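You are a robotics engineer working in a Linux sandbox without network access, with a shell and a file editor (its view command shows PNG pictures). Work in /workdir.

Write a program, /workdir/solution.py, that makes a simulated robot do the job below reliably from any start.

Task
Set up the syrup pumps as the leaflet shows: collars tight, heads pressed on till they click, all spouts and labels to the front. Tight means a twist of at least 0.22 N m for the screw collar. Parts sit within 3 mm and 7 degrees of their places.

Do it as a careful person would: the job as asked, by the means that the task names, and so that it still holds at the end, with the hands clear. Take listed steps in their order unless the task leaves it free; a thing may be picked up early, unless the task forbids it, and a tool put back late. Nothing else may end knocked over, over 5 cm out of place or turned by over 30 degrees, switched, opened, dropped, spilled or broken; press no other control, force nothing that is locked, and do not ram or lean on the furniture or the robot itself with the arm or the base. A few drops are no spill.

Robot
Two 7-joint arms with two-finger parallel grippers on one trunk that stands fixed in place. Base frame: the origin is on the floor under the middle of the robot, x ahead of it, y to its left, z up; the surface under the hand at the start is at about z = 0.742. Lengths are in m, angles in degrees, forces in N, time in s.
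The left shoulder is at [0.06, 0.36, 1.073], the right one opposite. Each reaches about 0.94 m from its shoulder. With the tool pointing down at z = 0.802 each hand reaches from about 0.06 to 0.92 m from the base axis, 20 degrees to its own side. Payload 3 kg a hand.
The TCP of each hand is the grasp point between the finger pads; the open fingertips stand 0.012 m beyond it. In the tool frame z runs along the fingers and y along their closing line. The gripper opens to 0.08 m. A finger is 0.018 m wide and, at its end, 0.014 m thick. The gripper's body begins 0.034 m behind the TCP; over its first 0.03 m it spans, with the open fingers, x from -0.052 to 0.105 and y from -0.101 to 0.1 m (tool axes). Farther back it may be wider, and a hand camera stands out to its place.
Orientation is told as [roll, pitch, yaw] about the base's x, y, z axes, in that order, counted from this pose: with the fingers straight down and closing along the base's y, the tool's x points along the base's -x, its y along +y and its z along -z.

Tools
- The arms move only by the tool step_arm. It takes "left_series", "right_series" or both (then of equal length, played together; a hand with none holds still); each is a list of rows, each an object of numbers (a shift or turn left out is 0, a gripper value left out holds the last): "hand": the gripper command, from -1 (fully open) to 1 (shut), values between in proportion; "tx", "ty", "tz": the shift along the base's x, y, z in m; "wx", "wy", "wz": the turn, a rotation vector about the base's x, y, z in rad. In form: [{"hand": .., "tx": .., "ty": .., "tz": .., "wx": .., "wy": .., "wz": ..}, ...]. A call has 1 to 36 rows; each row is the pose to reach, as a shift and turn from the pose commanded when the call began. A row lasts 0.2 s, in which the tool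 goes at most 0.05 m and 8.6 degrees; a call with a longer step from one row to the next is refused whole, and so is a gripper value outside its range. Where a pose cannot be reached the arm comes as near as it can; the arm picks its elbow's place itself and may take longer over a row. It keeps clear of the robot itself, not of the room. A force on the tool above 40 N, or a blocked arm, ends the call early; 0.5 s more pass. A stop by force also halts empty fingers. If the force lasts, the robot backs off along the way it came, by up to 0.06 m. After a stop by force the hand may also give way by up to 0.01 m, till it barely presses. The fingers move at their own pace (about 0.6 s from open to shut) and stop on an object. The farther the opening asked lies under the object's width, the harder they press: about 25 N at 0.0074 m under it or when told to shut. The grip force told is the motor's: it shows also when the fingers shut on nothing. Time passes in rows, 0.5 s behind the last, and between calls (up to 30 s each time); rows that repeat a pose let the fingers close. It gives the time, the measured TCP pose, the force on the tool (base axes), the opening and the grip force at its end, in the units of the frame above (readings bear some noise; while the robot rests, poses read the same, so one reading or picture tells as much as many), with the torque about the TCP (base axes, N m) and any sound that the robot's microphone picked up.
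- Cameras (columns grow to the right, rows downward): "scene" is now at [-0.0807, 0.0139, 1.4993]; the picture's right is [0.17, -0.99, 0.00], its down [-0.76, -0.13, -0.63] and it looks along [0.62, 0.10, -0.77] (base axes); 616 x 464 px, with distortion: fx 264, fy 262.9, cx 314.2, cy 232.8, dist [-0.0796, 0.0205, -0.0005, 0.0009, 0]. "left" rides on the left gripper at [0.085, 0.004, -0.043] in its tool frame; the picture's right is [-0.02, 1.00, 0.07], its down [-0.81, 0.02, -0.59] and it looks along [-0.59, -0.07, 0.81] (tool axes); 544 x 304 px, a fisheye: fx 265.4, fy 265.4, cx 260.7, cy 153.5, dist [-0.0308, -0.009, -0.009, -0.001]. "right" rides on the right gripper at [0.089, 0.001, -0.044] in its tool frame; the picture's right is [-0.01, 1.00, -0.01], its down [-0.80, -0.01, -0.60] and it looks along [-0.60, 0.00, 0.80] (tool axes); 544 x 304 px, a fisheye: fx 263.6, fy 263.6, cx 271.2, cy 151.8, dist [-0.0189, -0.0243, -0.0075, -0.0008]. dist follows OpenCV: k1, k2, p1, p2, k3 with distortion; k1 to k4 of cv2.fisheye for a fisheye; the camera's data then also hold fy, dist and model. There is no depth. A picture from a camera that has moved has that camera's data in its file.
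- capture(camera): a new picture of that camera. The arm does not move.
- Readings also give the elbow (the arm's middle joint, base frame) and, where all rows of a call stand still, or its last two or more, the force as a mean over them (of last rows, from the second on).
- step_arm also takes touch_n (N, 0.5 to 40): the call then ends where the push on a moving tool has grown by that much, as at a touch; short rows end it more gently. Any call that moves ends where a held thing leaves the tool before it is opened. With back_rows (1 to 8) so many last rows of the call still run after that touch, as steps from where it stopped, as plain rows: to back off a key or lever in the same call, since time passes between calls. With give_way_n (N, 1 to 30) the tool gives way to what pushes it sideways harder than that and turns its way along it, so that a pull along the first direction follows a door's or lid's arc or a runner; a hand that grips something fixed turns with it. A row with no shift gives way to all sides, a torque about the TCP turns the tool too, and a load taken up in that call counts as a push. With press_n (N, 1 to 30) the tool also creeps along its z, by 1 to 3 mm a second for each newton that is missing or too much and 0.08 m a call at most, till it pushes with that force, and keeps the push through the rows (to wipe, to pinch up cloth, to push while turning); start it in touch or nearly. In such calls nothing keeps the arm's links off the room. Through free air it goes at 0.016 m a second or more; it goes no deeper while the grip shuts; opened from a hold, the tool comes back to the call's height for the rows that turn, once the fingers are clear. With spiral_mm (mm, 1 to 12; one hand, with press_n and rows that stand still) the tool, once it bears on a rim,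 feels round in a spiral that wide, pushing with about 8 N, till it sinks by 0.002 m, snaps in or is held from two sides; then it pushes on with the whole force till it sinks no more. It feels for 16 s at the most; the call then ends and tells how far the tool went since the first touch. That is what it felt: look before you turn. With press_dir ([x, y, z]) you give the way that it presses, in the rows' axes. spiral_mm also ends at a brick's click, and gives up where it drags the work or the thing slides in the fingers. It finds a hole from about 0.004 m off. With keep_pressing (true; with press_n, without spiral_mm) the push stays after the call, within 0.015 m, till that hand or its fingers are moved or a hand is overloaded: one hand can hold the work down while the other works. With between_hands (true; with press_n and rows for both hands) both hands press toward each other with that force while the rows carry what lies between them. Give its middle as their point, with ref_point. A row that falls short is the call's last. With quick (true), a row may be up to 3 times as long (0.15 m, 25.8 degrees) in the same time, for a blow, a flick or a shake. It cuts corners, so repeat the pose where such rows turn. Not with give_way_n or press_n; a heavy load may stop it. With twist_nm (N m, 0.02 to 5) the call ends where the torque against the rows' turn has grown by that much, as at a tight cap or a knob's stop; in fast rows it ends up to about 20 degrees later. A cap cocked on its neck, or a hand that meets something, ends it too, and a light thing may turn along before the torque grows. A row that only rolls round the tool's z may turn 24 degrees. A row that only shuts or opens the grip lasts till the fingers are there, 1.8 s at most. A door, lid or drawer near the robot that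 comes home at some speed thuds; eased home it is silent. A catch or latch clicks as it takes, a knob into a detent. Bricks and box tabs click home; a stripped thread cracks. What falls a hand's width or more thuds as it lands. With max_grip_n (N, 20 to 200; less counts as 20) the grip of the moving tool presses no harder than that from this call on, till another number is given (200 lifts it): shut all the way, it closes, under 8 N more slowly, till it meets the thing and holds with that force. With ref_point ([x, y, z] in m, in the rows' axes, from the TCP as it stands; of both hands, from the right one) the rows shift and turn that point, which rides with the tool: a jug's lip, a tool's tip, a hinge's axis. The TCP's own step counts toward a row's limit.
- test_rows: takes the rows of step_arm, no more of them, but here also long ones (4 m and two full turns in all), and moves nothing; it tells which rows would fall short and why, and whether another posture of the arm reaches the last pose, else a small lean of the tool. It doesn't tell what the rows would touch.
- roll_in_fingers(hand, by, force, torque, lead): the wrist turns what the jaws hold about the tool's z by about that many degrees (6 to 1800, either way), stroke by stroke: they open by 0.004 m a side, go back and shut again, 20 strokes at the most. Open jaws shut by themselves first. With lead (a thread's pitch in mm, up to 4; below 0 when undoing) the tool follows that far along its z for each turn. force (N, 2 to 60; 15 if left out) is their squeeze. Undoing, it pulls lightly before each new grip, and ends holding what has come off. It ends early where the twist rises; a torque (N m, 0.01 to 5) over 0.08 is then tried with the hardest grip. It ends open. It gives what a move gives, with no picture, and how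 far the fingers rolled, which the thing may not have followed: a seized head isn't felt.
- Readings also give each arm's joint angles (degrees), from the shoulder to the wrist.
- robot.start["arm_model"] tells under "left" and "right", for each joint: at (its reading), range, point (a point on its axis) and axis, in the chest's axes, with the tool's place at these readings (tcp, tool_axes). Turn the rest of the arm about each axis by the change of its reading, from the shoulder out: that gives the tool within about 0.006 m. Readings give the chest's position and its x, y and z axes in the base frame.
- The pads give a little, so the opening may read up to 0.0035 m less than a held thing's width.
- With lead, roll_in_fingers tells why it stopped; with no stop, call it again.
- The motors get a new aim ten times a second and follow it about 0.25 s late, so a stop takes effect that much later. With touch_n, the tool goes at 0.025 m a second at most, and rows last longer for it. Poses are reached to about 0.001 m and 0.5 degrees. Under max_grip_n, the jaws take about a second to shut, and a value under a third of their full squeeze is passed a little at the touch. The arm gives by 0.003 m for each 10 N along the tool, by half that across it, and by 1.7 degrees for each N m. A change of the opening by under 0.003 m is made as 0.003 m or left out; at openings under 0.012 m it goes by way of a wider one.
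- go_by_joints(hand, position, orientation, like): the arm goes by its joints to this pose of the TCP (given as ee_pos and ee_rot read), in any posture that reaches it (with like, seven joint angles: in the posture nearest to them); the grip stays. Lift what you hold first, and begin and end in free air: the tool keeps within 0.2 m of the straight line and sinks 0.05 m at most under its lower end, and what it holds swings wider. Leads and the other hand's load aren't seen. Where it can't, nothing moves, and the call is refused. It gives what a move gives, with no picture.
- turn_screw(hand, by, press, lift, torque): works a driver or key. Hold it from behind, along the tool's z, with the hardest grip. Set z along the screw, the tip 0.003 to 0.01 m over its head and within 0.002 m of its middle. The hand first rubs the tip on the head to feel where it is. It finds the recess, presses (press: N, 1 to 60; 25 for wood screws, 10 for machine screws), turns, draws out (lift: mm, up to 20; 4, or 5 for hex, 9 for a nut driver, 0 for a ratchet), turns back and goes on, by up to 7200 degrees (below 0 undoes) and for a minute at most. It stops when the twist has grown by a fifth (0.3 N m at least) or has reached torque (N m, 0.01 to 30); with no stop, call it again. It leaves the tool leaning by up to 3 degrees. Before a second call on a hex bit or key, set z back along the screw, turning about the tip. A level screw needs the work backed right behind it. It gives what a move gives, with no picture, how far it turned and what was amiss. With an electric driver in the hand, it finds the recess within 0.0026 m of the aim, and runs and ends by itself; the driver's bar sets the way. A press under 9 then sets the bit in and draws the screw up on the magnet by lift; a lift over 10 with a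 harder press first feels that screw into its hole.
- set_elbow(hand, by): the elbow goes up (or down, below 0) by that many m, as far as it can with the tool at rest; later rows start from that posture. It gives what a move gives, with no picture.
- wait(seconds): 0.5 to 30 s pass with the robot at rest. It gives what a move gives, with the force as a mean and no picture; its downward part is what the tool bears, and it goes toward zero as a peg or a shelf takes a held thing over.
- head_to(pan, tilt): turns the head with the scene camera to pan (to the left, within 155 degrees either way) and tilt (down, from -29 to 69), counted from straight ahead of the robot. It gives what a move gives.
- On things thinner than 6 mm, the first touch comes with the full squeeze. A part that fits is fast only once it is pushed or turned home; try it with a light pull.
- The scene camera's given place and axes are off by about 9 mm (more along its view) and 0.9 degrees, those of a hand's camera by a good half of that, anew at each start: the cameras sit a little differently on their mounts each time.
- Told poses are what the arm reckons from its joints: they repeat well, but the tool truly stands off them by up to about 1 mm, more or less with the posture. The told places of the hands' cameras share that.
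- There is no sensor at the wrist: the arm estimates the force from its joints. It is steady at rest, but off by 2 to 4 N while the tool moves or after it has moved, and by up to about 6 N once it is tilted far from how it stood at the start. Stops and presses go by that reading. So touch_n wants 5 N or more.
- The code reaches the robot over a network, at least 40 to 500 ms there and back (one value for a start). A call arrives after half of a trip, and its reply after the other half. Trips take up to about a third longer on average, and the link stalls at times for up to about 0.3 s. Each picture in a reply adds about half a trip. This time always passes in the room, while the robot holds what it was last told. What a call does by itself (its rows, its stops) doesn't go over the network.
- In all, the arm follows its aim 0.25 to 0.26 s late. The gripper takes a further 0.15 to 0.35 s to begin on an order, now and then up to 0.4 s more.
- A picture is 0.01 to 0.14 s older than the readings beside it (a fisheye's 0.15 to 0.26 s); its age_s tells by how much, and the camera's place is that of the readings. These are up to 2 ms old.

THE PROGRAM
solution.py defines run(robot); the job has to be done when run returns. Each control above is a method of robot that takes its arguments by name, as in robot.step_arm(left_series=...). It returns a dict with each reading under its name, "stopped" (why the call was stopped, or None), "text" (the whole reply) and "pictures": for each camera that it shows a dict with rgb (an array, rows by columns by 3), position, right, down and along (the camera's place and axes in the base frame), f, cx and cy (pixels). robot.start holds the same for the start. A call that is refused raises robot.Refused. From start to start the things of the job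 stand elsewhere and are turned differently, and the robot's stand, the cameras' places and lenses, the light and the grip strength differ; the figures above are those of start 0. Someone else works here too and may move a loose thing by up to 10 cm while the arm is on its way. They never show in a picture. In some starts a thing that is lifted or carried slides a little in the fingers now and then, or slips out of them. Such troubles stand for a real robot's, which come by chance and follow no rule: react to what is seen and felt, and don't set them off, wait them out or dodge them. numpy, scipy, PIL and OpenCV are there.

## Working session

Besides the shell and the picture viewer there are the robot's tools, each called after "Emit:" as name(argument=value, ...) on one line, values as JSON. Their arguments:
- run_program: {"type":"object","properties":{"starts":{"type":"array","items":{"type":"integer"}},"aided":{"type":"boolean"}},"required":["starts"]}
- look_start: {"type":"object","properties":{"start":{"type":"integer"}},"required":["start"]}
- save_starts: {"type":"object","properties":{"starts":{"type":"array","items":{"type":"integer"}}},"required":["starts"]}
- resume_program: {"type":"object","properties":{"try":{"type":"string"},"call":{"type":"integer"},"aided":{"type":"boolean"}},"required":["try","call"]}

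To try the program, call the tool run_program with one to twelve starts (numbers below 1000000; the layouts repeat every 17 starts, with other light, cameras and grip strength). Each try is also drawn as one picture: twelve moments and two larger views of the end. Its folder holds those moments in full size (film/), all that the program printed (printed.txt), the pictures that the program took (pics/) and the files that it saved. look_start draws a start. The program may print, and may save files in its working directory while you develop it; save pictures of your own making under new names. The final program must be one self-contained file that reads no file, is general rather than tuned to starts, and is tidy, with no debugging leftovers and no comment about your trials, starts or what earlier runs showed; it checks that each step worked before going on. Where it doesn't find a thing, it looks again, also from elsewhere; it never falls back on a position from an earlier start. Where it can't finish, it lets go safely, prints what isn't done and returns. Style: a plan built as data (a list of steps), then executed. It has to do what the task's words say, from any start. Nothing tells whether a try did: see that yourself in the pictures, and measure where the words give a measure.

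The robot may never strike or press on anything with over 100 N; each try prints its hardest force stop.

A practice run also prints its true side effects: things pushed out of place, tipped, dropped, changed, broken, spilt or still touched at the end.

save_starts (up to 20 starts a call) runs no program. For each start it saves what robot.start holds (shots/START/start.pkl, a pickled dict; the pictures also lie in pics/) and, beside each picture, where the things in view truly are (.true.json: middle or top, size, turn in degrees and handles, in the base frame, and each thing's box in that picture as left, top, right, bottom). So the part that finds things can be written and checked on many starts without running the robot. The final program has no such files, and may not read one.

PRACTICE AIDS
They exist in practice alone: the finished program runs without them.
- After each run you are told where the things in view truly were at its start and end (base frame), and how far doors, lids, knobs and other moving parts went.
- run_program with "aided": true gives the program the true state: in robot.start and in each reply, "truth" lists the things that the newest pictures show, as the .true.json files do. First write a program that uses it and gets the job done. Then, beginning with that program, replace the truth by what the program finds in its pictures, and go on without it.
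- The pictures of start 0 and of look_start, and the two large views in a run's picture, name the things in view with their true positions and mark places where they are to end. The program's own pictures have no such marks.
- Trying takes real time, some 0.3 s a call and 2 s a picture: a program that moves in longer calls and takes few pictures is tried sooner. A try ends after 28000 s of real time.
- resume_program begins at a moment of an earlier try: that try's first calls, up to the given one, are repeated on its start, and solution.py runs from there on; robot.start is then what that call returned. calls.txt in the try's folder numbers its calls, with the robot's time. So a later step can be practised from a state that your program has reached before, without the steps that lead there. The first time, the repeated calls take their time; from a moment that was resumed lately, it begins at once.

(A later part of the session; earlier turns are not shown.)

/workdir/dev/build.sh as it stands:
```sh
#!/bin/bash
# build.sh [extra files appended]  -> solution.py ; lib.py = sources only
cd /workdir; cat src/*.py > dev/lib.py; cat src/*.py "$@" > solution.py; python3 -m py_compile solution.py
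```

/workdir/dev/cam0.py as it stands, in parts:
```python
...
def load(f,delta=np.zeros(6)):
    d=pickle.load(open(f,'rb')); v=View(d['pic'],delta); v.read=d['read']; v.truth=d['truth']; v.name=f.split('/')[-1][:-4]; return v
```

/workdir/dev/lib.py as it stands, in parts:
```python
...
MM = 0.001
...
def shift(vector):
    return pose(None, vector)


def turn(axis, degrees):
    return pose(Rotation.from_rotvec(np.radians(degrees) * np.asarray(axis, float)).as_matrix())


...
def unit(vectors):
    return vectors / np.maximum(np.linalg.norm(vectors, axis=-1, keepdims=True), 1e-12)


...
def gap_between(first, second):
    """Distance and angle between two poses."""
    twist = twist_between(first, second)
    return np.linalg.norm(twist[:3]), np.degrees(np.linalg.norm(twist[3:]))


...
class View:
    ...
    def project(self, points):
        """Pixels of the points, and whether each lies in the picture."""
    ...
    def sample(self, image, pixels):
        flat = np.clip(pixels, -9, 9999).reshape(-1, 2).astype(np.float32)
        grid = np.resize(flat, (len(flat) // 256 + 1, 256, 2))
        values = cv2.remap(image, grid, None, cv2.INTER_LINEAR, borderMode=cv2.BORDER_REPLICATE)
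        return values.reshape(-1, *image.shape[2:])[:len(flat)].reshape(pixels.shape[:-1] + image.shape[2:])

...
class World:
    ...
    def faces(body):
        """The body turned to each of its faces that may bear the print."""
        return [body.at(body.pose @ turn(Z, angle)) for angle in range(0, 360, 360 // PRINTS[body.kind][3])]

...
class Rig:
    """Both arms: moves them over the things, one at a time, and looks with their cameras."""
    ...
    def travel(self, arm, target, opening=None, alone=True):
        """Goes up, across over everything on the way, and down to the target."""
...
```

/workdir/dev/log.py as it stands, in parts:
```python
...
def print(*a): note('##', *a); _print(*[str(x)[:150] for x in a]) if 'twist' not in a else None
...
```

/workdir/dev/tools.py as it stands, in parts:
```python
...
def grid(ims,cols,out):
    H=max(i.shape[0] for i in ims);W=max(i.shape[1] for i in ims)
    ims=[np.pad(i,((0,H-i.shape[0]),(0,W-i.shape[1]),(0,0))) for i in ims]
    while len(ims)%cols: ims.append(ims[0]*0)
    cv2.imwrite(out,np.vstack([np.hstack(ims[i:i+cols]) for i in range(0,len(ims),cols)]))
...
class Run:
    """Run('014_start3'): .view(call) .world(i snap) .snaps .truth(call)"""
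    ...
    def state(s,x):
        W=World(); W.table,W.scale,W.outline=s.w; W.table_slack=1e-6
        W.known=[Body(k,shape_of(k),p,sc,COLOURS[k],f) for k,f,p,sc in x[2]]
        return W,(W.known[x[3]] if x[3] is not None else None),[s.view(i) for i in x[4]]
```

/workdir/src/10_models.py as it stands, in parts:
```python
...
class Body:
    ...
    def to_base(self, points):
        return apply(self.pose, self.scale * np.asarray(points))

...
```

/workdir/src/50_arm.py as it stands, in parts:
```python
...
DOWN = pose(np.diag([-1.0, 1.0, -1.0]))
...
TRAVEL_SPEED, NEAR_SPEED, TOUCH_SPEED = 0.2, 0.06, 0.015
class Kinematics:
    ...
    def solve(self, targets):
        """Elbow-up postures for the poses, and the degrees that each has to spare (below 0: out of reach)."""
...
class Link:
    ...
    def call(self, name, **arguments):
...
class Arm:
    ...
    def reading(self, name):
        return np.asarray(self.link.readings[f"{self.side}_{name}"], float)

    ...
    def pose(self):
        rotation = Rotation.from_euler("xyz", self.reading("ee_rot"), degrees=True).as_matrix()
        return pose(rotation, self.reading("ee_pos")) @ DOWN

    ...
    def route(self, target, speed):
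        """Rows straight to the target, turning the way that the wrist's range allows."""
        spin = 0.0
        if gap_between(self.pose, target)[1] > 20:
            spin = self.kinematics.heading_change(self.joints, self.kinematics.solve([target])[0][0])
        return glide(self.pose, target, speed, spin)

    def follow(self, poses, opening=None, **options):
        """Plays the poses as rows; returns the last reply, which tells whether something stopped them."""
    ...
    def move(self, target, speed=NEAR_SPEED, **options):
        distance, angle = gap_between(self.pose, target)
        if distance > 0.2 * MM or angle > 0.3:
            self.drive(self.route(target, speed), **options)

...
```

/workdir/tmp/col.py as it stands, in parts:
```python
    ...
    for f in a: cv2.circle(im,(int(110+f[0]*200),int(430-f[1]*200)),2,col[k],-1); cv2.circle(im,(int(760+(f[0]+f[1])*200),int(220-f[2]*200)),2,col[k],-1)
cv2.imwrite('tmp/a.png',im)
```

```bash
cd /workdir && cut -c1-150 runs/015_start3/log.txt | sed -n '151,$p' | grep -v face_front | cut -c1-140
```

```text
[343]    legs [('left', 55, 0, 'lean', 0, [0.647, 0.003, 0.753])] True from [0.589 0.226 0.807]
[346]    track  0.6 moved 0.2 0.4 err -0.6 0.1 0.5 yaw -1 tilt 0/0
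[349]    track  0.59 moved 0.5 0.5 err -1.0 0.3 0.5 yaw -0 tilt 0/0
[354]    measure_load  0.61 moved 0.9 0.9 err -0.7 0.5 0.3 yaw 0 tilt 1/1
[356]     step_arm left [0.6473 0.0018 0.8419] F [2.2, 0.9, -0.9] stopped in row 16 touch
[356]    lowered [ 0.7 -0.5  1.1]
[363]    confirm True 0.48 0.48 moved 0.5 0.2 err -0.9 -0.1 0.8 yaw 0 tilt 0/0
[365] STEP seat the honey bottle (bay 3) t 766 cpu 124
[369]    confirm True 0.66 0.74 moved 1.0 0.7 err 0.3 -0.2 1.0 yaw 90 tilt 0/0
[369]    legs [('left', 55, 0, 'lean', 0, [0.648, -0.08, 0.753])] True from [0.474 0.365 0.807]
[372]    track  0.69 moved 0.2 0.3 err 0.4 -0.4 1.0 yaw -0 tilt 0/0
[375]    track  0.72 moved 0.6 0.2 err 1.0 -0.6 1.0 yaw -0 tilt 0/0
[380]    measure_load  0.69 moved 0.3 0.3 err 0.0 1.0 0.9 yaw 0 tilt 0/0
[382]     step_arm left [ 0.6488 -0.0806  0.843 ] F [-0.2, 2.1, -0.9] stopped in row 16 touch
[383]    lowered [ 0.4 -0.1  1.7]
[390]    confirm True 0.58 0.61 moved 1.5 0.2 err -1.0 -0.2 1.4 yaw 0 tilt 0/0
[390] STEP seat the stem (bay 1) t 815 cpu 127
[395]    confirm True 0.28 0.31 moved 0.4 1.7 err 0.4 0.0 0.1 yaw 0 tilt 0/0
[395]    legs [('right', 14, 0, 'lean', 0, [0.645, 0.085, 0.765])] True from [ 0.71  -0.208  0.83 ]
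[398]    track  0.57 moved 0.3 1.5 err 0.1 0.2 0.1 yaw 0 tilt 0/0
[401]    track  0.61 moved 0.5 5.0 err -0.3 0.0 0.1 yaw 0 tilt 0/0
[406]    measure_load  0.53 moved 2.1 1.0 err -0.3 0.4 -0.1 yaw -0 tilt 1/0
[409]    lowered [ 0.9  0.1 -1.5]
[416]    confirm True 0.46 0.55 moved 1.3 3.9 err -0.3 0.3 0.2 yaw -0 tilt 1/0
[416] STEP seat the stem (bay 2) t 869 cpu 129
[420]    confirm True 0.3 0.26 moved 0.1 3.4 err -0.2 0.6 0.1 yaw 0 tilt 0/0
[420]    legs [('right', 14, 0, 'lean', 0, [0.647, 0.002, 0.765])] True from [ 0.715 -0.265  0.83 ]
[423]    track  0.48 moved 1.0 0.4 err 0.8 0.8 0.1 yaw 0 tilt 0/0
[426]    track  0.53 moved 0.9 3.4 err 0.0 0.3 0.1 yaw -0 tilt 0/0
[431]    measure_load  0.62 moved 0.1 0.2 err -0.7 0.2 -0.3 yaw 0 tilt 0/0
[434]    lowered [ 0.2 -0.5 -1.2]
[441]    confirm True 0.48 0.54 moved 0.2 0.6 err -0.7 -0.4 -0.7 yaw -0 tilt 0/0
[441] STEP seat the stem (bay 3) t 916 cpu 132
[445]    confirm True 0.3 0.31 moved 0.1 3.8 err -0.5 0.1 0.1 yaw -0 tilt 0/0
[445]    legs [('right', 14, 0, 'lean', 0, [0.648, -0.081, 0.766])] True from [ 0.72  -0.323  0.83 ]
[448]    track  0.49 moved 1.0 2.1 err 0.5 0.3 0.1 yaw -0 tilt 0/0
[451]    track  0.49 moved 0.7 5.0 err -0.2 0.1 0.1 yaw 0 tilt 0/0
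[456]    measure_load  0.64 moved 0.2 0.2 err -0.1 -0.2 -0.1 yaw -0 tilt 0/0
[459]    lowered [-0.2 -0.5 -1.3]
[466]    confirm True 0.5 0.53 moved 0.5 1.2 err -0.6 0.4 -0.2 yaw 0 tilt 0/0
[466] STEP seat the collar (bay 1) t 963 cpu 135
[470]    confirm True 0.84 0.86 moved 0.1 1.2 err -0.4 0.5 -0.3 yaw 0 tilt 0/0
[470]    legs [('right', 43, 0, 'lean', 0, [0.645, 0.086, 0.866])] True from [ 0.45  -0.401  0.758]
[473]    track  0.7 moved 0.8 0.4 err -0.2 -0.3 -0.3 yaw -0 tilt 0/0
[476]    track  0.61 moved 0.5 0.4 err 0.1 -0.6 -0.3 yaw -0 tilt 0/0
[480]    measure_load  0.86 moved 0.7 2.0 err -0.9 0.1 0.1 yaw 0 tilt 2/0
[482]     step_arm right [0.647 0.086 0.894] F [-0.5, 0.2, 1.2] stopped in row 25 touch
[484]    measure_load  0.57 moved 0.2 0.0 err -0.5 -0.2 0.6 yaw -0 tilt 0/2
[486]     step_arm right [0.6455 0.0855 0.8886] F [1.4, 0.8, 1.4] stopped in row 5 touch
[486]    lowered [-0.7 -0.4 -0.6]
[493]    confirm True 0.32 0.32 moved 1.3 1.8 err -1.7 -0.7 -0.1 yaw 0 tilt 0/0
[493] STEP tighten the collar (bay 1) t 1021 cpu 138
[497]     roll_in_fingers left [0.6437 0.0847 0.8858] F [1.2, 1.6, -1.4] fingers rolled: 180.0 | strokes: 3
[499]     roll_in_fingers left [0.6455 0.0849 0.8844] F [1.0, 1.0, -1.5] fingers rolled: 180.0 | strokes: 3
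[501]     roll_in_fingers left [0.6464 0.086  0.8849] F [0.4, -0.3, -0.5] fingers rolled: 180.0 | strokes: 3
[503]     roll_in_fingers left [0.646  0.0857 0.8855] F [-0.2, 1.5, -1.5] fingers rolled: 180.0 | strokes: 3
[505]     roll_in_fingers left [0.6444 0.0829 0.8868] F [-0.4, 0.1, -1.9] fingers rolled: 48.0 | strokes: 2 | stopped: the twist at the wris
[506] ## tighten the collar (bay 1): the left arm did not arrive: it fell short
[512]     roll_in_fingers left [0.6441 0.0856 0.8878] F [0.3, 2.1, -0.2] fingers rolled: 12.0 | strokes: 2 | stopped: the twist at the wrist
[513] ## tighten the collar (bay 1): the left arm did not arrive: it fell short
[519]     roll_in_fingers left [0.6431 0.0856 0.8881] F [-0.4, 2.6, 0.2] fingers rolled: 22.0 | strokes: 2 | stopped: the twist at the wrist
[520] ## tighten the collar (bay 1): the left arm did not arrive: it fell short
[526]     roll_in_fingers left [0.6442 0.0857 0.8873] F [0.4, 0.7, -2.3] fingers rolled: 22.0 | strokes: 2 | stopped: the twist at the wrist
[527] ## tighten the collar (bay 1): the left arm did not arrive: it fell short
[533]     roll_in_fingers left [0.6438 0.0858 0.8872] F [1.1, 2.3, 0.2] fingers rolled: 12.0 | strokes: 2 | stopped: the twist at the wrist 
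[534] ## tighten the collar (bay 1): the left arm did not arrive: it fell short
[540]     roll_in_fingers left [0.6432 0.0859 0.8878] F [0.3, 2.1, 0.3] fingers rolled: 12.0 | strokes: 2 | stopped: the twist at the wrist 
[541] ## tighten the collar (bay 1): the left arm did not arrive: it fell short
[547]     roll_in_fingers left [0.644  0.0852 0.8874] F [0.9, 2.5, -0.3] fingers rolled: 12.0 | strokes: 2 | stopped: the twist at the wrist
[548] ## tighten the collar (bay 1): the left arm did not arrive: it fell short
[552] ## Not done: tighten the collar (bay 1); seat the collar (bay 2); tighten the collar (bay 2); seat the collar (bay 3); tighten the col
[552] END cpu 139
```

```bash
cd /workdir && cat dev/exp_base.py dev/exp3.py; sed -n '166,171p;291,295p' runs/015_start3/calls.txt | cut -c1-200; grep -n -B3 -A3 'fell short\|blocked' runs/015_start[58]/log.txt | cut -c1-190 | awk 'NR<16 || /start8/' | head -40
```

```text
import pickle,json
np.set_printoptions(suppress=True,precision=4,linewidth=200)
RACK=shift((0.60677,0.03312,0.742))@turn(Z,-9.23)
class Ex:
    def __init__(s,robot):
        if 'arm_model' not in robot.start or 'left' not in robot.start.get('pictures',{}):
            st=pickle.load(open('/workdir/shots/0/start.pkl','rb')); cur=dict(robot.start)
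            s.link=Link(robot); s.link.readings=dict(st); s.arms={k:Arm(s.link,k) for k in SIDES}; s.link.readings.update(cur)
        else:
            s.link=Link(robot); s.arms={k:Arm(s.link,k) for k in SIDES}
        s.L,s.R=s.arms['left'],s.arms['right']; s.n=0
    def snap(s,a,name):
        r=s.link.call('capture',camera=a.side); s.truth=r.get('truth'); s.n+=1
        pickle.dump({'cam':a.side,'pic':r['pictures'][a.side],'truth':s.truth,'read':{k:v for k,v in s.link.readings.items() if k not in('pictures','truth')}},open(f'{s.n:02d}_{name}.pkl','wb'))
    def T(s,name,near):
        c=[t for t in s.truth if name in t['name']]
        return min(c,key=lambda t:np.linalg.norm(np.array(t['centre'][:2])-near[:2]))
    def go(s,a,p,yaw=0,speed=.2,opening=None,say=None,**o):
        P=p if np.ndim(p)==2 else shift(p)@turn(Z,yaw)@DOWN
        rows=a.route([P],speed); r=a.follow(rows+(rows[-1:] if not o else []),opening,**o)
        if say or r['stopped']: s.say(a,say,r)
        return r
    def say(s,a,say,r):
        t=r['text']; snd=[l for l in t.split('\n') if not l.startswith(('left_','right_','chest','head pan','t:','truth'))]
        print(say,a.pose[:3,3],a.reading('ee_rot'),'w',a.opening,'F',a.reading('wrist_force'),a.reading('ft_torque'),' | '.join(l[:60] if l.startswith('stopped in') else l for l in snd if 'joints allow' not in l)[:400])
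    def grip(s,a,w,say=None,**o):
        r=a.follow([a.pose]*2,w,**o)
        if say: s.say(a,say,r)
def run(robot):
    e=Ex(robot); L,R=e.L,e.R; p=np.array([.649,.0263])
    e.grip(R,0,'grip'); P=R.pose
    for tq in (.35,.6):
        r=R.follow([shift(P[:3,3])@turn(Z,-a)@pose(R.pose[:3,:3]) for a in np.arange(1,31)*1.0],twist_nm=tq); e.say(R,'twist',r); e.snap(R,'tw'); print(e.T('collar',p)['yaw'],e.T('bottle',p)['yaw'],e.T('bottle',p)['centre'])
        e.grip(R,.06); e.grip(R,0,'regrip')
    e.grip(R,.06); e.go(R,shift((0,0,.1))@R.pose); e.snap(R,'tight'); print(e.T('collar',p)['yaw'],e.T('bottle',p)['yaw']); e.go(R,R.home)
    c=np.array([.673,.308]); e.go(L,(*c,1.0),0,opening=.06); e.go(L,(*c,.86),0); e.snap(L,'head'); t=e.T('head',c); my=t['yaw']+90
    c=np.array(t['centre'])+turn(Z,my)[:3,0]*.0317; top=t['foot_top_z'][1]
    e.go(L,(*c[:2],top+.03),my,.1); e.snap(L,'head_pre'); e.go(L,(*c[:2],top-.001),my,.04); e.grip(L,0,'head'); e.go(L,(*c[:2],.98),my,.1); e.snap(L,'head_held')
    e.go(L,(*p,.98),-9.2); e.go(L,(*p,.95),-9.2,.05); e.snap(L,'head_over'); t=e.T('head',p); s=e.T('stem',p); print(t,s,L.pose[:3,3])
    c=np.array(t['centre'])+turn(Z,t['yaw']+90)[:3,0]*.0317; q=p+s['centre'][:2]-c[:2]; print(q)
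    e.go(L,(*q,.946),-9.2,.03); e.go(L,(*q,.91),-9.2,.01,say='touch',touch_n=5); e.snap(L,'head_touch'); print(e.T('head',p),e.T('stem',p)['foot_top_z'])
    r=L.follow([L.pose]*10,press_n=28); e.say(L,'press',r); print([k for k in r]); e.snap(L,'head_pressed'); print(e.T('head',p),e.T('stem',p)['foot_top_z'])
166 393.2 s step_arm
167 393.4 s capture
168 394.7 s step_arm
169 396.7 s step_arm
170 397.8 s step_arm
171 397.9 s capture
291 619.8 s step_arm
292 620.0 s capture
293 621.2 s step_arm
294 623.3 s step_arm
295 624.9 s step_arm
runs/015_start5/log.txt-83-[227]    face_front True [0.5  0.94] moved 0.0 0.0 err -0.1 -0.1 0.2 yaw 0 tilt 0/0
runs/015_start5/log.txt-84-[227] STEP seat the maple bottle (bay 1) t 584 cpu 97
runs/015_start5/log.txt-85-[228]     step_arm right [ 0.3584 -0.3274  1.0887] F [2.5, 3.1, 0.9] the right forearm leant on something, up to 56 N | stops so far: 1 | stopped in row 12 (right 
runs/015_start5/log.txt:86:[228] ## seat the maple bottle (bay 1): the right arm did not arrive: stopped in row 12 (right hand): the arm was blocked; the commanded pose is now the measured o
runs/015_start5/log.txt-87-[229]     step_arm left [0.3301 0.4304 1.1429] F [0.2, 0.5, 0.9] the right forearm leant on something, up to 11 N | stops so far: 1
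runs/015_start5/log.txt-88-[230]     step_arm right [ 0.3585 -0.3274  1.089 ] F [3.0, 2.4, 1.2] the right forearm leant on something, up to 15 N | stops so far: 1
runs/015_start5/log.txt-89-[231]     step_arm right [ 0.3581 -0.3301  1.09  ] F [5.0, -0.1, 0.2] the right forearm leant on something, up to 51 N | hardest press of base, trunk or arm so far
runs/015_start5/log.txt:90:[231] ## seat the maple bottle (bay 1): the right arm did not arrive: stopped in row 2 (right hand): the arm was blocked (forearm on something outside); the comman
runs/015_start5/log.txt-91-[232]     step_arm left [0.3303 0.429  1.1442] F [0.2, 0.6, 1.0] hardest press of base, trunk or arm so far: 36 N | stops so far: 2
runs/015_start5/log.txt-92-[233]     step_arm right [ 0.3579 -0.3281  1.0904] F [3.8, 1.8, 0.5] hardest press of base, trunk or arm so far: 36 N | stops so far: 2
runs/015_start5/log.txt-93-[234]     step_arm right [ 0.3493 -0.358   1.1065] F [2.2, 1.3, 0.7] the right forearm leant on something, up to 30 N | hardest press of base, trunk or arm so far:
runs/015_start5/log.txt:94:[234] ## seat the maple bottle (bay 1): the right arm did not arrive: stopped in row 3 (right hand): the arm was blocked; the commanded pose is now the measured on
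runs/015_start5/log.txt-95-[235]     step_arm left [0.3305 0.4287 1.1449] F [0.3, 0.3, -0.1] hardest press of base, trunk or arm so far: 36 N | stops so far: 3
runs/015_start5/log.txt-96-[236]     step_arm right [ 0.3492 -0.3582  1.1069] F [1.8, 1.5, 0.8] hardest press of base, trunk or arm so far: 36 N | stops so far: 3
runs/015_start5/log.txt-97-[237]     step_arm right [ 0.3484 -0.3631  1.1078] F [2.8, 0.7, -0.7] the right forearm leant on something, up to 32 N | hardest press of base, trunk or arm so far
runs/015_start8/log.txt-101-[247]    confirm True 0.46 0.56 moved 5.0 3.0 err 0.8 -2.3 -4.0 yaw 0 tilt 3/180
runs/015_start8/log.txt-102-[247]    face_front True [0.2 0.5] moved 0.0 0.0 err 0.8 -2.3 -4.0 yaw 0 tilt 3/180
runs/015_start8/log.txt-103-[247] STEP seat the berry plate (bay 2) t 537 cpu 101
runs/015_start8/log.txt:104:[251] ## seat the berry plate (bay 2): the left arm did not arrive: it fell short
runs/015_start8/log.txt:105:[256] ## seat the berry plate (bay 2): the left arm did not arrive: it fell short
runs/015_start8/log.txt:106:[261] ## seat the berry plate (bay 2): the left arm did not arrive: it fell short
runs/015_start8/log.txt:107:[266] ## seat the berry plate (bay 2): the left arm did not arrive: it fell short
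runs/015_start8/log.txt:108:[271] ## seat the berry plate (bay 2): the left arm did not arrive: it fell short
runs/015_start8/log.txt:109:[274] ## seat the berry plate (bay 2): the left arm did not arrive: it fell short
runs/015_start8/log.txt-110-[280]    confirm True 0.56 0.65 moved 1.1 2.9 err 0.2 -0.4 -0.9 yaw 0 tilt 3/0
runs/015_start8/log.txt-111-[280]    face_front False [0.5 0.5] moved 0.0 0.0 err 0.2 -0.4 -0.9 yaw 0 tilt 3/0
runs/015_start8/log.txt-112-[284]    face_front True [0.08 0.5 ] moved 0.0 180.0 err 0.2 -0.4 -0.9 yaw -180 tilt 3/0
```

```bash
cd /workdir && cat > tmp/t.py <<'E'
import sys; sys.path.insert(0,'dev')
from tools import *
for name,h,rng in(('015_start5','right',list(range(1,226,14))+[226,227,228]),('015_start8','left',list(range(1,240,20))+[240,244,246,248,249,250,251,256])):
    R=Run(name); print(name)
    for c in rng:
        d=R.log[c-1][2]; print(c,np.round(d[h+'_ee_pos'],2),np.round(d[h+'_ee_rot']),np.round(d[h+'_joint angles']),np.round(d[h+'_elbow'],2))
    print(d['text'])
print(R.log[250][2]['text'])
print(R.start['arm_model']['right'])
E
python3 tmp/t.py; grep -n 'legs\|##' runs/015_start8/log.txt | cut -c1-200 | head -12
```

```text
015_start5
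1 [ 0.33 -0.43  1.14] [ 0. -0.  0.] [ -4. -53.  -8. 152.  -6.  81.  -8.] [-0.15 -0.36  1.33]
15 [ 0.33 -0.43  1.14] [-0.  0. -0.] [ -5. -53.  -7. 152.  -6.  81.  -8.] [-0.14 -0.35  1.33]
29 [ 0.33 -0.43  1.14] [-0. -0. -0.] [-47. -58.  23. 151.  19.  85. -36.] [-0.07 -0.17  1.3 ]
43 [0.45 0.11 0.79] [-0.  0. 96.] [-90. -46. 139. 110.  46.  41. -75.] [ 0.11 -0.09  1.25]
57 [0.53 0.02 0.9 ] [-0.  0. 82.] [-88. -37. 124. 113.  39.  52. -68.] [ 0.12 -0.13  1.3 ]
71 [ 0.33 -0.43  1.14] [ 0.  0. -0.] [-45. -57.  22. 151.  18.  85. -35.] [-0.08 -0.18  1.31]
85 [ 0.33 -0.43  1.14] [ 0.  0. -0.] [-45. -57.  22. 151.  18.  85. -35.] [-0.08 -0.18  1.31]
99 [ 0.33 -0.43  1.14] [ 0.  0. -0.] [-45. -57.  22. 151.  18.  85. -35.] [-0.08 -0.18  1.31]
113 [ 0.33 -0.43  1.14] [ 0.  0. -0.] [-45. -57.  22. 151.  18.  85. -35.] [-0.08 -0.18  1.31]
127 [ 0.46 -0.33  0.81] [  0.  -0. 146.] [ -41.   16.   39.  153.  -33.   18. -117.] [ 0.2  -0.42  1.36]
141 [0.58 0.04 0.92] [-0. 16. 60.] [-101.  -53.  124.   83.   35.   80.  -41.] [ 0.18 -0.1   1.23]
155 [ 0.42 -0.29  0.96] [ 0. -0. -0.] [-131.   26.  140.  158.  -24.   45.   29.] [ 0.04 -0.46  1.38]
169 [ 0.33 -0.43  1.14] [0. 0. 0.] [-137.   70.  144.  149.  -34.   96.   25.] [-0.11 -0.58  1.24]
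183 [0.61 0.06 0.92] [ 0. 22. 75.] [-114.  -55.  139.   67.   19.   84.  -46.] [ 0.23 -0.11  1.2 ]
197 [ 0.5  -0.28  0.9 ] [-0. 16.  0.] [-108.  -16.  117.  134.   19.   56.   -5.] [ 0.17 -0.27  1.37]
211 [ 0.5  -0.27  0.78] [  1.  -2. 146.] [-70.  72.  72. 137. -87.  66. -83.] [ 0.24 -0.62  1.15]
225 [0.59 0.02 0.91] [  -0.    0. -140.] [ -23.   72.   82.   99.  -73.   80. -148.] [ 0.37 -0.4   1.16]
226 [ 0.45 -0.    0.92] [ -0. -16. -20.] [-27.  31.  74. 131. -62.  52. 108.] [ 0.26 -0.37  1.33]
227 [ 0.45 -0.    0.92] [ -0. -16. -20.] [-27.  31.  74. 131. -62.  52. 108.] [ 0.26 -0.37  1.33]
228 [ 0.36 -0.33  1.09] [-0. -5. -5.] [-110.   78.  134.  155.  -48.   93.   57.] [ 0.01 -0.66  1.2 ]
the right forearm leant on something, up to 56 N
stops so far: 1
stopped in row 12 (right hand): the arm was blocked; the commanded pose is now the measured one
015_start8
1 [0.62 0.17 1.07] [ 0. -0. -0.] [ 12.   8.   7. 108.  -1.  64.  19.] [0.18 0.32 1.38]
21 [0.68 0.33 1.07] [   0.   18. -165.] [ -35.    6.   40.  117.  -14.   42. -151.] [0.17 0.37 1.38]
41 [0.79 0.04 0.92] [  0. -16. -20.] [ -5.  56.  43.  72. -46.  51.  25.] [0.36 0.33 1.2 ]
61 [ 0.57 -0.03  0.8 ] [  0.  -0. -94.] [ -8.  55.  50. 103. -54.  50. -26.] [0.35 0.34 1.21]
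81 [0.33 0.43 1.14] [ 0. -0. -0.] [-139.   70.  144.  149.  -33.   95.   24.] [-0.11  0.58  1.24]
101 [0.33 0.43 1.14] [ 0. -0. -0.] [-139.   70.  144.  149.  -33.   95.   24.] [-0.11  0.58  1.24]
121 [0.33 0.43 1.14] [ 0. -0. -0.] [-139.   70.  144.  149.  -33.   95.   24.] [-0.11  0.58  1.24]
141 [0.33 0.43 1.14] [ 0. -0. -0.] [-139.   70.  144.  149.  -33.   95.   24.] [-0.11  0.58  1.24]
161 [0.33 0.43 1.14] [ 0. -0. -0.] [-139.   70.  144.  149.  -33.   95.   24.] [-0.11  0.58  1.24]
181 [0.61 0.09 0.91] [-5.  4. -6.] [-24.  37.  54. 110. -29.  53.  37.] [0.3  0.39 1.3 ]
201 [0.33 0.43 1.14] [-0.  0.  0.] [-138.   70.  144.  149.  -34.   96.   24.] [-0.11  0.58  1.24]
221 [0.33 0.43 1.14] [-0.  0.  0.] [-138.   70.  144.  149.  -34.   96.   24.] [-0.11  0.58  1.24]
240 [0.61 0.09 0.78] [ 0.  1. -4.] [-23.  57.  53. 106. -59.  51.  56.] [0.36 0.41 1.2 ]
244 [0.6  0.09 0.91] [  0.  16. -80.] [-25.  52.  69. 101. -59.  82. -17.] [0.34 0.4  1.24]
246 [0.66 0.07 0.91] [  0.  -0. 140.] [ -31.   70.   79.   96.  -70.   78. -160.] [0.36 0.44 1.17]
248 [0.66 0.07 0.91] [  0.  -0. 140.] [ -31.   69.   79.   96.  -70.   78. -160.] [0.36 0.44 1.17]
249 [ 0.59 -0.3   0.92] [  0.  16. 140.] [  28.   80.   72.   42.  -78.   71. -151.] [0.3  0.14 1.1 ]
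250 [ 0.59 -0.3   0.92] [  0.  16. 140.] [  28.   80.   72.   42.  -78.   71. -151.] [0.3  0.14 1.1 ]
251 [ 0.59 -0.28  0.92] [  0.   9. 166.] [  38.   82.   66.   24.  -72.   82. -133.] [0.26 0.1  1.09]
256 [ 0.59 -0.28  0.92] [ -0.  11. 178.] [  39.   81.   65.   26.  -73.   82. -120.] [0.26 0.1  1.09]


{'at': [-0.64, -14.21, 0.56, 135.04, 0.12, 59.12, -0.16], 'range': [[-164.0, 164.0], [-99.0, 99.0], [-164.0, 164.0], [6.0, 174.0], [-164.0, 164.0], [-33.0, 179.0], [-209.0, 119.0]], 'point': [[0.06, -0.36, 0.0], [0.06, -0.36, 0.0], [-0.0176, -0.3591, 0.3063], [0.0624, -0.3592, 0.3266], [0.4344, -0.3602, 0.2007], [0.4344, -0.3602, 0.2007], [0.5225, -0.3605, 0.0938]], 'axis': [[0.0, 0.0, 1.0], [0.0112, 0.9999, 0.0], [-0.2455, 0.0027, 0.9694], [0.0017, 1.0, -0.0024], [0.8588, -0.0027, -0.5124], [0.0027, 1.0, -0.0007], [0.0009, -0.0007, -1.0]], 'slides': [False, False, False, False, False, False, False], 'tcp': [0.5226, -0.3605, -0.0062], 'tool_axes': [[-1.0, -0.0001, -0.0009], [-0.0001, 1.0, -0.0007], [0.0009, -0.0007, -1.0]]}
26:[46]    legs [('left', 49, 0, 'lean', 0, [0.572, 0.013, 0.754])] True from [0.466 0.09  0.758]
37:[74]    legs [('right', 49, 0, 'lean', 0, [0.617, 0.089, 0.754])] True from [ 0.57  -0.238  0.771]
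76:[156] ## seat the maple plate (bay 1): the plate does not go into its seat
80:[179]    legs [('left', 49, 1, 'lean', 80, [0.495, 0.014, 1.1]), ('right', 5, 2, 'lean', 0, [0.617, 0.089, 0.754])] True from [0.615 0.089 0.773]
91:[218] ## seat the maple plate (bay 1): the print on the plate is not to be seen
95:[226]    legs [('left', 49, 0, 'lean', 0, [0.617, 0.089, 0.754])] True from [0.616 0.09  0.772]
104:[251] ## seat the berry plate (bay 2): the left arm did not arrive: it fell short
105:[256] ## seat the berry plate (bay 2): the left arm did not arrive: it fell short
106:[261] ## seat the berry plate (bay 2): the left arm did not arrive: it fell short
107:[266] ## seat the berry plate (bay 2): the left arm did not arrive: it fell short
108:[271] ## seat the berry plate (bay 2): the left arm did not arrive: it fell short
109:[274] ## seat the berry plate (bay 2): the left arm did not arrive: it fell short
```

```bash
cd /workdir
cat > dev/exp5.py <<'E'
import time
np.set_printoptions(suppress=True,precision=3,linewidth=200)
def run(robot):
    rig=Rig(robot); L,R=rig.arms
    def go(a,T):
        q=np.degrees(a.kinematics.solve([T])[0][0]); t0=rig.link.readings['t']; w=time.time(); q0=np.degrees(a.joints); d=gap_between(a.pose,T)
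        try: r=rig.link.call('go_by_joints',hand=a.side,position=T[:3,3].tolist(),orientation=Rotation.from_matrix((T@DOWN)[:3,:3]).as_euler('xyz',degrees=True).tolist(),like=q.tolist())
        except Trouble as e: print(e); return
        print(np.round(d,2),'dq',round(abs(q-q0).max()),'dt',round(r['t']-t0,1),'real',round(time.time()-w,1),'err',np.round(gap_between(a.pose,T),4),(np.degrees(a.joints)-q).round(),r['stopped'],[l for l in r['text'].split('\n') if not l.startswith(('left','right','chest','head','t:'))])
    go(L,L.home); go(R,R.home)
    for p,yaw,lean in(((.6,0,.98),0,0),((.6,0,.98),170,0),((.5,-.3,.95),-60,16),((.5,-.3,.95),200,-16),((.75,-.1,.98),30,-15),((.45,.1,.93),90,0),((.45,.1,.935),92,0),((.4,-.45,.95),0,0)):
        go(R,shift(p)@turn(Z,yaw)@turn(Y,lean)@DOWN)
    R.aim=R.pose; R.move(shift((0,0,.05))@R.pose); print(R.pose[:3,3],R.reading('joint angles'))
    go(R,R.home); go(L,shift((.59,-.25,.98))@turn(Z,-100)@DOWN); go(L,shift((.5,.05,1.1))@turn(X,-70)@DOWN); go(R,shift((.5,-.05,1.1))@turn(X,70)@DOWN); go(L,L.home); go(R,R.home)
E
dev/build.sh dev/exp5.py
```

```text
(no output)
```

Emit:
run_program(starts=[3], aided=true)

```text
start 3: the program ran to its end; ended at 52 s after 17 calls; force stops 0; side effects: none; picture: runs/016_start3/film.png
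truly, at the start (base frame, m): drip trough middle [0.429, 0.115, 0.757], turned 95.0 degrees; maple plate middle [0.544, -0.378, 0.771], turned 72.0 degrees; maple bottle middle [0.551, 0.457, 0.806], turned 97.0 degrees; pump stem middle [0.71, -0.208, 0.83], turned 163.0 degrees; berry plate middle [0.592, -0.23, 0.771], turned 72.0 degrees; berry bottle middle [0.59, 0.226, 0.806], turned 6.0 degrees; pump stem middle [0.715, -0.266, 0.83], turned -77.0 degrees; honey plate middle [0.568, -0.304, 0.771], turned 72.0 degrees; honey bottle middle [0.474, 0.365, 0.806], turned 168.0 degrees; pump stem middle [0.72, -0.323, 0.83], turned 45.0 degrees; screw collar middle [0.455, -0.092, 0.758], turned -71.0 degrees; pump head middle [0.664, 0.335, 0.773], turned -102.0 degrees; screw collar middle [0.452, -0.219, 0.758], turned -62.0 degrees; pump head middle [0.676, 0.28, 0.773], turned -111.0 degrees; screw collar middle [0.45, -0.402, 0.758], turned 106.0 degrees; pump head middle [0.725, 0.155, 0.76], turned 24.0 degrees
truly, at the end (base frame, m): drip trough middle [0.429, 0.115, 0.757], turned 95.0 degrees; maple plate middle [0.544, -0.378, 0.771], turned 72.0 degrees; maple bottle middle [0.551, 0.457, 0.806], turned 97.0 degrees; pump stem middle [0.71, -0.208, 0.83], turned 163.0 degrees; berry plate middle [0.592, -0.23, 0.771], turned 72.0 degrees; berry bottle middle [0.59, 0.226, 0.806], turned 6.0 degrees; pump stem middle [0.715, -0.266, 0.83], turned -77.0 degrees; honey plate middle [0.568, -0.304, 0.771], turned 72.0 degrees; honey bottle middle [0.474, 0.365, 0.806], turned 168.0 degrees; pump stem middle [0.72, -0.323, 0.83], turned 45.0 degrees; screw collar middle [0.455, -0.092, 0.758], turned -71.0 degrees; pump head middle [0.664, 0.335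, 0.773], turned -102.0 degrees; screw collar middle [0.452, -0.219, 0.758], turned -62.0 degrees; pump head middle [0.676, 0.28, 0.773], turned -111.0 degrees; screw collar middle [0.45, -0.402, 0.758], turned 106.0 degrees; pump head middle [0.725, 0.155, 0.76], turned 24.0 degrees
[0.4 0. ] dq 50 dt 2.3 real 1.1 err [0.001 0.3  ] [ 1. -0. -0.  0. -0. -0.  0.] None []
[0.31 0.  ] dq 55 dt 2.4 real 1.2 err [0.001 0.141] [ 1. -0. -0.  0. -0.  0.  0.] None []
[0.53 0.14] dq 75 dt 3.2 real 1.5 err [0. 0.] [-2. -0.  3.  0. -1.  0.  1.] None []
[  0. 170.] dq 171 dt 4.9 real 2.5 err [0.001 0.245] [-1. -0.  1.  0. -1.  0.  1.] None []
[  0.32 130.44] dq 186 dt 5.2 real 2.6 err [0.   0.12] [ 11.  -0. -11.   0.  -1.  -0.   0.] None []
[  0.   103.77] dq 240 dt 6.5 real 3.3 err [0.001 0.   ] [ 8. -0. -8.  0.  0. -0. -0.] None []
[  0.32 170.  ] dq 177 dt 5.1 real 2.8 err [0.    0.224] [ 0. -0. -0. -0.  0.  0. -0.] None []
[ 0.36 61.62] dq 29 dt 2.4 real 1.4 err [0.001 0.   ] [-1.  0.  1.  0. -0. -0.  0.] None []
[0.01 2.  ] dq 2 dt 1.6 real 0.8 err [0.001 0.141] [-2. -0.  2.  0. -1. -0.  1.] None []
[ 0.55 91.9 ] dq 63 dt 2.7 real 1.4 err [0.  0.1] [ 0. -0. -0.  0. -0. -0. -0.] None []
[ 0.4  -0.45  1.  ] [-14.5 -29.8  -0.4 159.4  -0.3  50.3 -14.7]
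[0.16 0.17] dq 30 dt 1.6 real 0.8 err [0.001 0.332] [ 1. -0. -0.  0. -0. -0.  0.] None []
go_by_joints was refused: it found no way there; nothing moved
[ 0.42 70.1 ] dq 86 dt 3.1 real 1.4 err [0.    0.173] [-3. -0.  3.  0.  1.  0. -0.] None []
[ 0.42 70.1 ] dq 86 dt 2.9 real 1.7 err [0. 0.] [-3. -0.  3.  0.  0.  0. -0.] None []
[ 0.42 70.  ] dq 86 dt 2.9 real 1.4 err [0.    0.224] [ 1. -0. -0. -0. -0.  0.  0.] None []
[ 0.42 69.9 ] dq 86 dt 2.9 real 1.7 err [0.    0.283] [ 0. -0. -0. -0. -0.  0.  0.] None []
```

```bash
cd /workdir && cat > dev/exp6.py <<'E'
import pickle
np.set_printoptions(suppress=True,precision=4,linewidth=200)
def revive(robot,name):
    d=pickle.load(open(f'/workdir/runs/{name}/log.pkl','rb')); cur=dict(robot.start)
    class P: start=d['start']; Refused=robot.Refused
    rig=Rig(P); rig.link.robot=robot; rig.link.readings.update(cur); rig.link.call('wait',seconds=.5)
    for a in rig.arms: a.aim=a.pose
    return rig
def say(a,tag,r): print(tag,a.pose[:3,3],'F',a.reading('wrist_force'),'t',round(r['t'],1),' | '.join(l[:20] if l.startswith('stopped in') and 'touch' in l else l for l in r['text'].split('\n') if not l.startswith(('left_','right_','chest','head pan','t:','truth')))[:300])
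def tru(rig,a,name):
    t=[t for t in rig.link.call('capture',camera=a.side)['truth'] if name in t['name']]
    t=min(t,key=lambda t:np.linalg.norm(t['centre']-a.pose[:3,3])); print('   ',t['centre'],t['yaw'],t['tilt'])
def run(robot):
    rig=revive(robot,'015_start3'); R=rig.arms[1]; P=R.pose; face=R.opening<.02; depth=.020 if face else .028
    for off in ((0,0),(-2,1),(2,-1),(1,2.5)):
        Q=shift(np.array([*off,0])*MM)@P; R.move(Q)
        r=R.follow(R.route(shift(-depth*Z)@Q,TOUCH_SPEED),touch_n=5.5); say(R,f'feel{off}',r)
        if r['stopped']: r=R.follow([R.pose]*3,press_n=8,spiral_mm=4,press_dir=[0,0,-1]); say(R,'spiral',r)
        tru(rig,R,'honey plate')
        if off==(0,0) and R.pose[2,3]<P[2,3]-.017:
            Q=shift(.001*Z)@R.pose; R.move(Q)
            for d in ((X,-X,X,-X) if face else (Y,-Y)):
                for k in range(1,9):
                    r=R.follow([shift(d*.0005*k)@Q]*3); print('  ',R.pose[:2,3],R.reading('wrist_force')[:2],end='')
                    if np.linalg.norm(R.reading('wrist_force')[:2])>6: break
                print(); R.follow([Q]*2)
        R.move(shift((P[2,3]-R.pose[2,3])*Z)@R.pose)
E
dev/build.sh dev/exp6.py
```

```text
(no output)
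```

Emit:
resume_program(try="015_start3", call=167, aided=true)

```text
start 3: the program ran to its end; ended at 457 s after 29 calls; force stops 0; side effects: ts plate honey is still touched; picture: runs/017_start3/film.png
truly, at the start (base frame, m): drip trough middle [0.429, 0.115, 0.757], turned 95.0 degrees; maple plate middle [0.544, -0.378, 0.771], turned 72.0 degrees; maple bottle middle [0.551, 0.457, 0.806], turned 97.0 degrees; pump stem middle [0.71, -0.208, 0.83], turned 163.0 degrees; berry plate middle [0.592, -0.23, 0.771], turned 72.0 degrees; berry bottle middle [0.59, 0.226, 0.806], turned 6.0 degrees; pump stem middle [0.715, -0.266, 0.83], turned -77.0 degrees; honey plate middle [0.568, -0.304, 0.771], turned 72.0 degrees; honey bottle middle [0.474, 0.365, 0.806], turned 168.0 degrees; pump stem middle [0.72, -0.323, 0.83], turned 45.0 degrees; screw collar middle [0.455, -0.092, 0.758], turned -71.0 degrees; pump head middle [0.664, 0.335, 0.773], turned -102.0 degrees; screw collar middle [0.452, -0.219, 0.758], turned -62.0 degrees; pump head middle [0.676, 0.28, 0.773], turned -111.0 degrees; screw collar middle [0.45, -0.402, 0.758], turned 106.0 degrees; pump head middle [0.725, 0.155, 0.76], turned 24.0 degrees
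truly, at the end (base frame, m): drip trough middle [0.556, 0.0, 0.763], turned 91.0 degrees; maple plate middle [0.595, 0.085, 0.772], turned -90.0 degrees; maple bottle middle [0.551, 0.457, 0.806], turned 97.0 degrees; pump stem middle [0.71, -0.208, 0.83], turned 163.0 degrees; berry plate middle [0.597, 0.002, 0.772], turned -89.0 degrees; berry bottle middle [0.59, 0.226, 0.806], turned 6.0 degrees; pump stem middle [0.715, -0.266, 0.83], turned -77.0 degrees; honey plate middle [0.599, -0.08, 0.799], turned -89.0 degrees; honey bottle middle [0.474, 0.365, 0.806], turned 168.0 degrees; pump stem middle [0.72, -0.323, 0.83], turned 45.0 degrees; screw collar middle [0.455, -0.092, 0.758], turned -71.0 degrees; pump head middle [0.664, 0.335, 0.773], turned -102.0 degrees; screw collar middle [0.452, -0.219, 0.758], turned -62.0 degrees; pump head middle [0.676, 0.28, 0.773], turned -111.0 degrees; screw collar middle [0.45, -0.402, 0.758], turned 106.0 degrees; pump head middle [0.725, 0.155, 0.76], turned 24.0 degrees
 the tool changed by as much as was asked; the commanded pose now lies on the row's line, as far along as the tool got
spiral [ 0.5959 -0.082   0.7808] F [-0.4  0.9  7.9] t 415.0 right joints allow a turn about the tool's z of: [130.0, -270.0] | the right tool went since the first touch: [0.0006, -0.0013, -0.0006]
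    [0.598, -0.082, 0.772] -88.0 0
   [ 0.5959 -0.082 ] [0.1 0.5]   [ 0.5959 -0.082 ] [-0.6 -1.8]   [ 0.5959 -0.0819] [ 0.  -3.4]   [ 0.5959 -0.0818] [-0.4 -5.7]   [ 0.5959 -0.0815] [ 0.5 -8.7]
   [ 0.596  -0.0806] [ 3.6 -5. ]
feel(-2, 1) [ 0.5937 -0.0807  0.7934] F [-0.3  0.7  0.1] t 430.8 right joints allow a turn about the tool's z of: [130.0, -270.0] | stopped in row 7 (right hand): the force on the tool changed by as much as was asked; the commanded pose now lies on the row's line, as far along as the tool got
spiral [ 0.5952 -0.0806  0.7809] F [-0.6  2.1  1.4] t 434.4 right joints allow a turn about the tool's z of: [130.0, -270.0] | the right tool went since the first touch: [0.0014, 0.0, -0.0124] | stopped in row 3 (right hand): it sank and bears again, or is held from two sides; the commanded pose is now the measured one
    [0.598, -0.081, 0.772] -89.0 1
feel(2, -1) [ 0.5985 -0.0816  0.793 ] F [-0.2  1.5  1.1] t 439.3 right joints allow a turn about the tool's z of: [130.0, -270.0] | stopped in row 8 (right hand): the force on the tool changed by as much as was asked; the commanded pose now lies on the row's line, as far along as the tool got
spiral [ 0.596  -0.082   0.7805] F [-0.1  1.5  1.1] t 445.3 right joints allow a turn about the tool's z of: [130.0, -270.0] | the right tool went since the first touch: [-0.0027, -0.0006, -0.0124] | stopped in row 3 (right hand): it sank and bears again, or is held from two sides; the commanded pose is now the measured one
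    [0.599, -0.082, 0.772] -89.0 0
feel(1, 2.5) [ 0.5976 -0.079   0.7932] F [-0.3  1.2  0.9] t 450.2 right joints allow a turn about the tool's z of: [130.0, -270.0] | stopped in row 7 (right hand): the force on the tool changed by as much as was asked; the commanded pose now lies on the row's line, as far along as the tool got
spiral [ 0.5962 -0.0804  0.7806] F [0.3 0.8 0.3] t 455.4 right joints allow a turn about the tool's z of: [130.0, -270.0] | the right tool went since the first touch: [-0.0018, -0.0018, -0.0123] | stopped in row 3 (right hand): it sank and bears again, or is held from two sides; the commanded pose is now the measured one
    [0.599, -0.08, 0.772] -89.0 0
```

Emit:
resume_program(try="015_start3", call=293, aided=true)

```text
start 3: the program ran to its end; ended at 694 s after 46 calls; force stops 0; side effects: ts plate honey is still touched; picture: runs/018_start3/film.png
truly, at the start (base frame, m): drip trough middle [0.429, 0.115, 0.757], turned 95.0 degrees; maple plate middle [0.544, -0.378, 0.771], turned 72.0 degrees; maple bottle middle [0.551, 0.457, 0.806], turned 97.0 degrees; pump stem middle [0.71, -0.208, 0.83], turned 163.0 degrees; berry plate middle [0.592, -0.23, 0.771], turned 72.0 degrees; berry bottle middle [0.59, 0.226, 0.806], turned 6.0 degrees; pump stem middle [0.715, -0.266, 0.83], turned -77.0 degrees; honey plate middle [0.568, -0.304, 0.771], turned 72.0 degrees; honey bottle middle [0.474, 0.365, 0.806], turned 168.0 degrees; pump stem middle [0.72, -0.323, 0.83], turned 45.0 degrees; screw collar middle [0.455, -0.092, 0.758], turned -71.0 degrees; pump head middle [0.664, 0.335, 0.773], turned -102.0 degrees; screw collar middle [0.452, -0.219, 0.758], turned -62.0 degrees; pump head middle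 [0.676, 0.28, 0.773], turned -111.0 degrees; screw collar middle [0.45, -0.402, 0.758], turned 106.0 degrees; pump head middle [0.725, 0.155, 0.76], turned 24.0 degrees
truly, at the end (base frame, m): drip trough middle [0.556, 0.0, 0.763], turned 91.0 degrees; maple plate middle [0.595, 0.085, 0.772], turned -90.0 degrees; maple bottle middle [0.551, 0.457, 0.806], turned 97.0 degrees; pump stem middle [0.71, -0.208, 0.83], turned 163.0 degrees; berry plate middle [0.597, 0.002, 0.772], turned -89.0 degrees; berry bottle middle [0.59, 0.226, 0.806], turned 6.0 degrees; pump stem middle [0.715, -0.266, 0.83], turned -77.0 degrees; honey plate middle [0.599, -0.081, 0.797], turned 91.0 degrees; honey bottle middle [0.474, 0.365, 0.806], turned 168.0 degrees; pump stem middle [0.72, -0.323, 0.83], turned 45.0 degrees; screw collar middle [0.455, -0.092, 0.758], turned -71.0 degrees; pump head middle [0.664, 0.335, 0.773], turned -102.0 degrees; screw collar middle [0.452, -0.219, 0.758], turned -62.0 degrees; pump head middle [0.676, 0.28, 0.773], turned -111.0 degrees; screw collar middle [0.45, -0.402, 0.758], turned 106.0 degrees; pump head middle [0.725, 0.155, 0.76], turned 24.0 degrees
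  [ 0.5993 -0.0821] [-5.  -1.2]   [ 0.5996 -0.0822] [-7.5  0.2]
   [ 0.5985 -0.0822] [-0.3  2.5]   [ 0.5978 -0.0822] [2.3 1.2]   [ 0.5976 -0.0822] [3.2 1.2]   [ 0.5972 -0.0823] [6.7 1.5]
   [ 0.5974 -0.0822] [2.3 0.1]   [ 0.5983 -0.0824] [-0.6  2.9]   [ 0.5988 -0.0823] [-2.8  1.6]   [ 0.5988 -0.0825] [-2.3  3. ]   [ 0.5992 -0.0824] [-5.2  1.3]   [ 0.5995 -0.0822] [-4.3  3.1]   [ 0.5997 -0.0822] [-6.5  2.8]
   [ 0.5992 -0.0823] [-1.9  0.7]   [ 0.5979 -0.0821] [-0.7  1.3]   [ 0.5977 -0.0824] [3.4 1.5]   [ 0.5972 -0.0826] [5.1 3.6]
feel(-2, 1) [ 0.5965 -0.0813  0.8057] F [ 0.5  0.7 -0.9] t 662.7 right joints allow a turn about the tool's z of: [220.0, -180.0] | stopped in row 7 (right hand): the force on the tool changed by as much as was asked; the commanded pose now lies on the row's line, as far along as the tool got
spiral [ 0.5984 -0.081   0.794 ] F [-1.6  0.5 -0.1] t 670.4 right joints allow a turn about the tool's z of: [220.0, -180.0] | the right tool went since the first touch: [0.0013, 0.0009, -0.0002] | stopped in row 3 (right hand): it sank and bears again, or is held from two sides; the commanded pose is now the measured one
    [0.598, -0.08, 0.772] 92.0 179
feel(2, -1) [ 0.6007 -0.0829  0.8062] F [-1.2  0.6  0.8] t 675.2 right joints allow a turn about the tool's z of: [220.0, -180.0] | stopped in row 7 (right hand): the force on the tool changed by as much as was asked; the commanded pose now lies on the row's line, as far along as the tool got
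spiral [ 0.5979 -0.0821  0.7938] F [ 0.4 -0.1  0.5] t 681.2 right joints allow a turn about the tool's z of: [220.0, -180.0] | the right tool went since the first touch: [-0.0031, 0.0005, -0.0125] | stopped in row 3 (right hand): it sank and bears again, or is held from two sides; the commanded pose is now the measured one
    [0.598, -0.081, 0.772] 91.0 180
feel(1, 2.5) [ 0.5997 -0.0794  0.806 ] F [ 0.4 -0.5  0.3] t 686.0 right joints allow a turn about the tool's z of: [220.0, -180.0] | stopped in row 7 (right hand): the force on the tool changed by as much as was asked; the commanded pose now lies on the row's line, as far along as the tool got
spiral [ 0.5989 -0.0826  0.7937] F [-0.5  1.1  1.4] t 691.7 right joints allow a turn about the tool's z of: [220.0, -180.0] | the right tool went since the first touch: [-0.0009, -0.0033, -0.0123] | stopped in row 3 (right hand): it sank and bears again, or is held from two sides; the commanded pose is now the measured one
    [0.599, -0.082, 0.772] 91.0 179
```

```bash
cd /workdir
cat > tmp/t.py <<'E'
import sys; sys.path.insert(0,'dev')
from tools import *
ims=[]
for name in('015_start3','015_start5','015_start8'):
    R=Run(name); done=set()
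    for s in R.snaps:
        if s[1]!='face_front': continue
        W,p,V=R.state(s)
        if p.kind!='plate': continue
        for v in V:
            if v.call in done: continue
            done.add(v.call)
            for f in W.faces(p):
                c=-unit(v.eye-f.middle)@f.pose[:3,0]
                if c>.35:
                    yy,zz=np.meshgrid(np.linspace(28,-28,140),np.linspace(40,-2,105)); P=f.to_base(np.stack([yy*0-2.7,yy,zz],-1)*MM)
                    im=np.ascontiguousarray(np.clip(v.sample(v.image,v.project(P)[0]),0,255).astype(np.uint8)[...,::-1])
                    for z in(17,24,30,34): cv2.line(im,(0,int((40-z)*2.5)),(8,int((40-z)*2.5)),(0,255,0))
                    cv2.putText(im,f'{name[-1]} {v.call} {c:.1f}',(20,100),0,.4,(0,255,0)); ims.append(im)
grid(ims[:60],10,'tmp/a.png'); print(len(ims))
E
python3 tmp/t.py
```

```text
30
```

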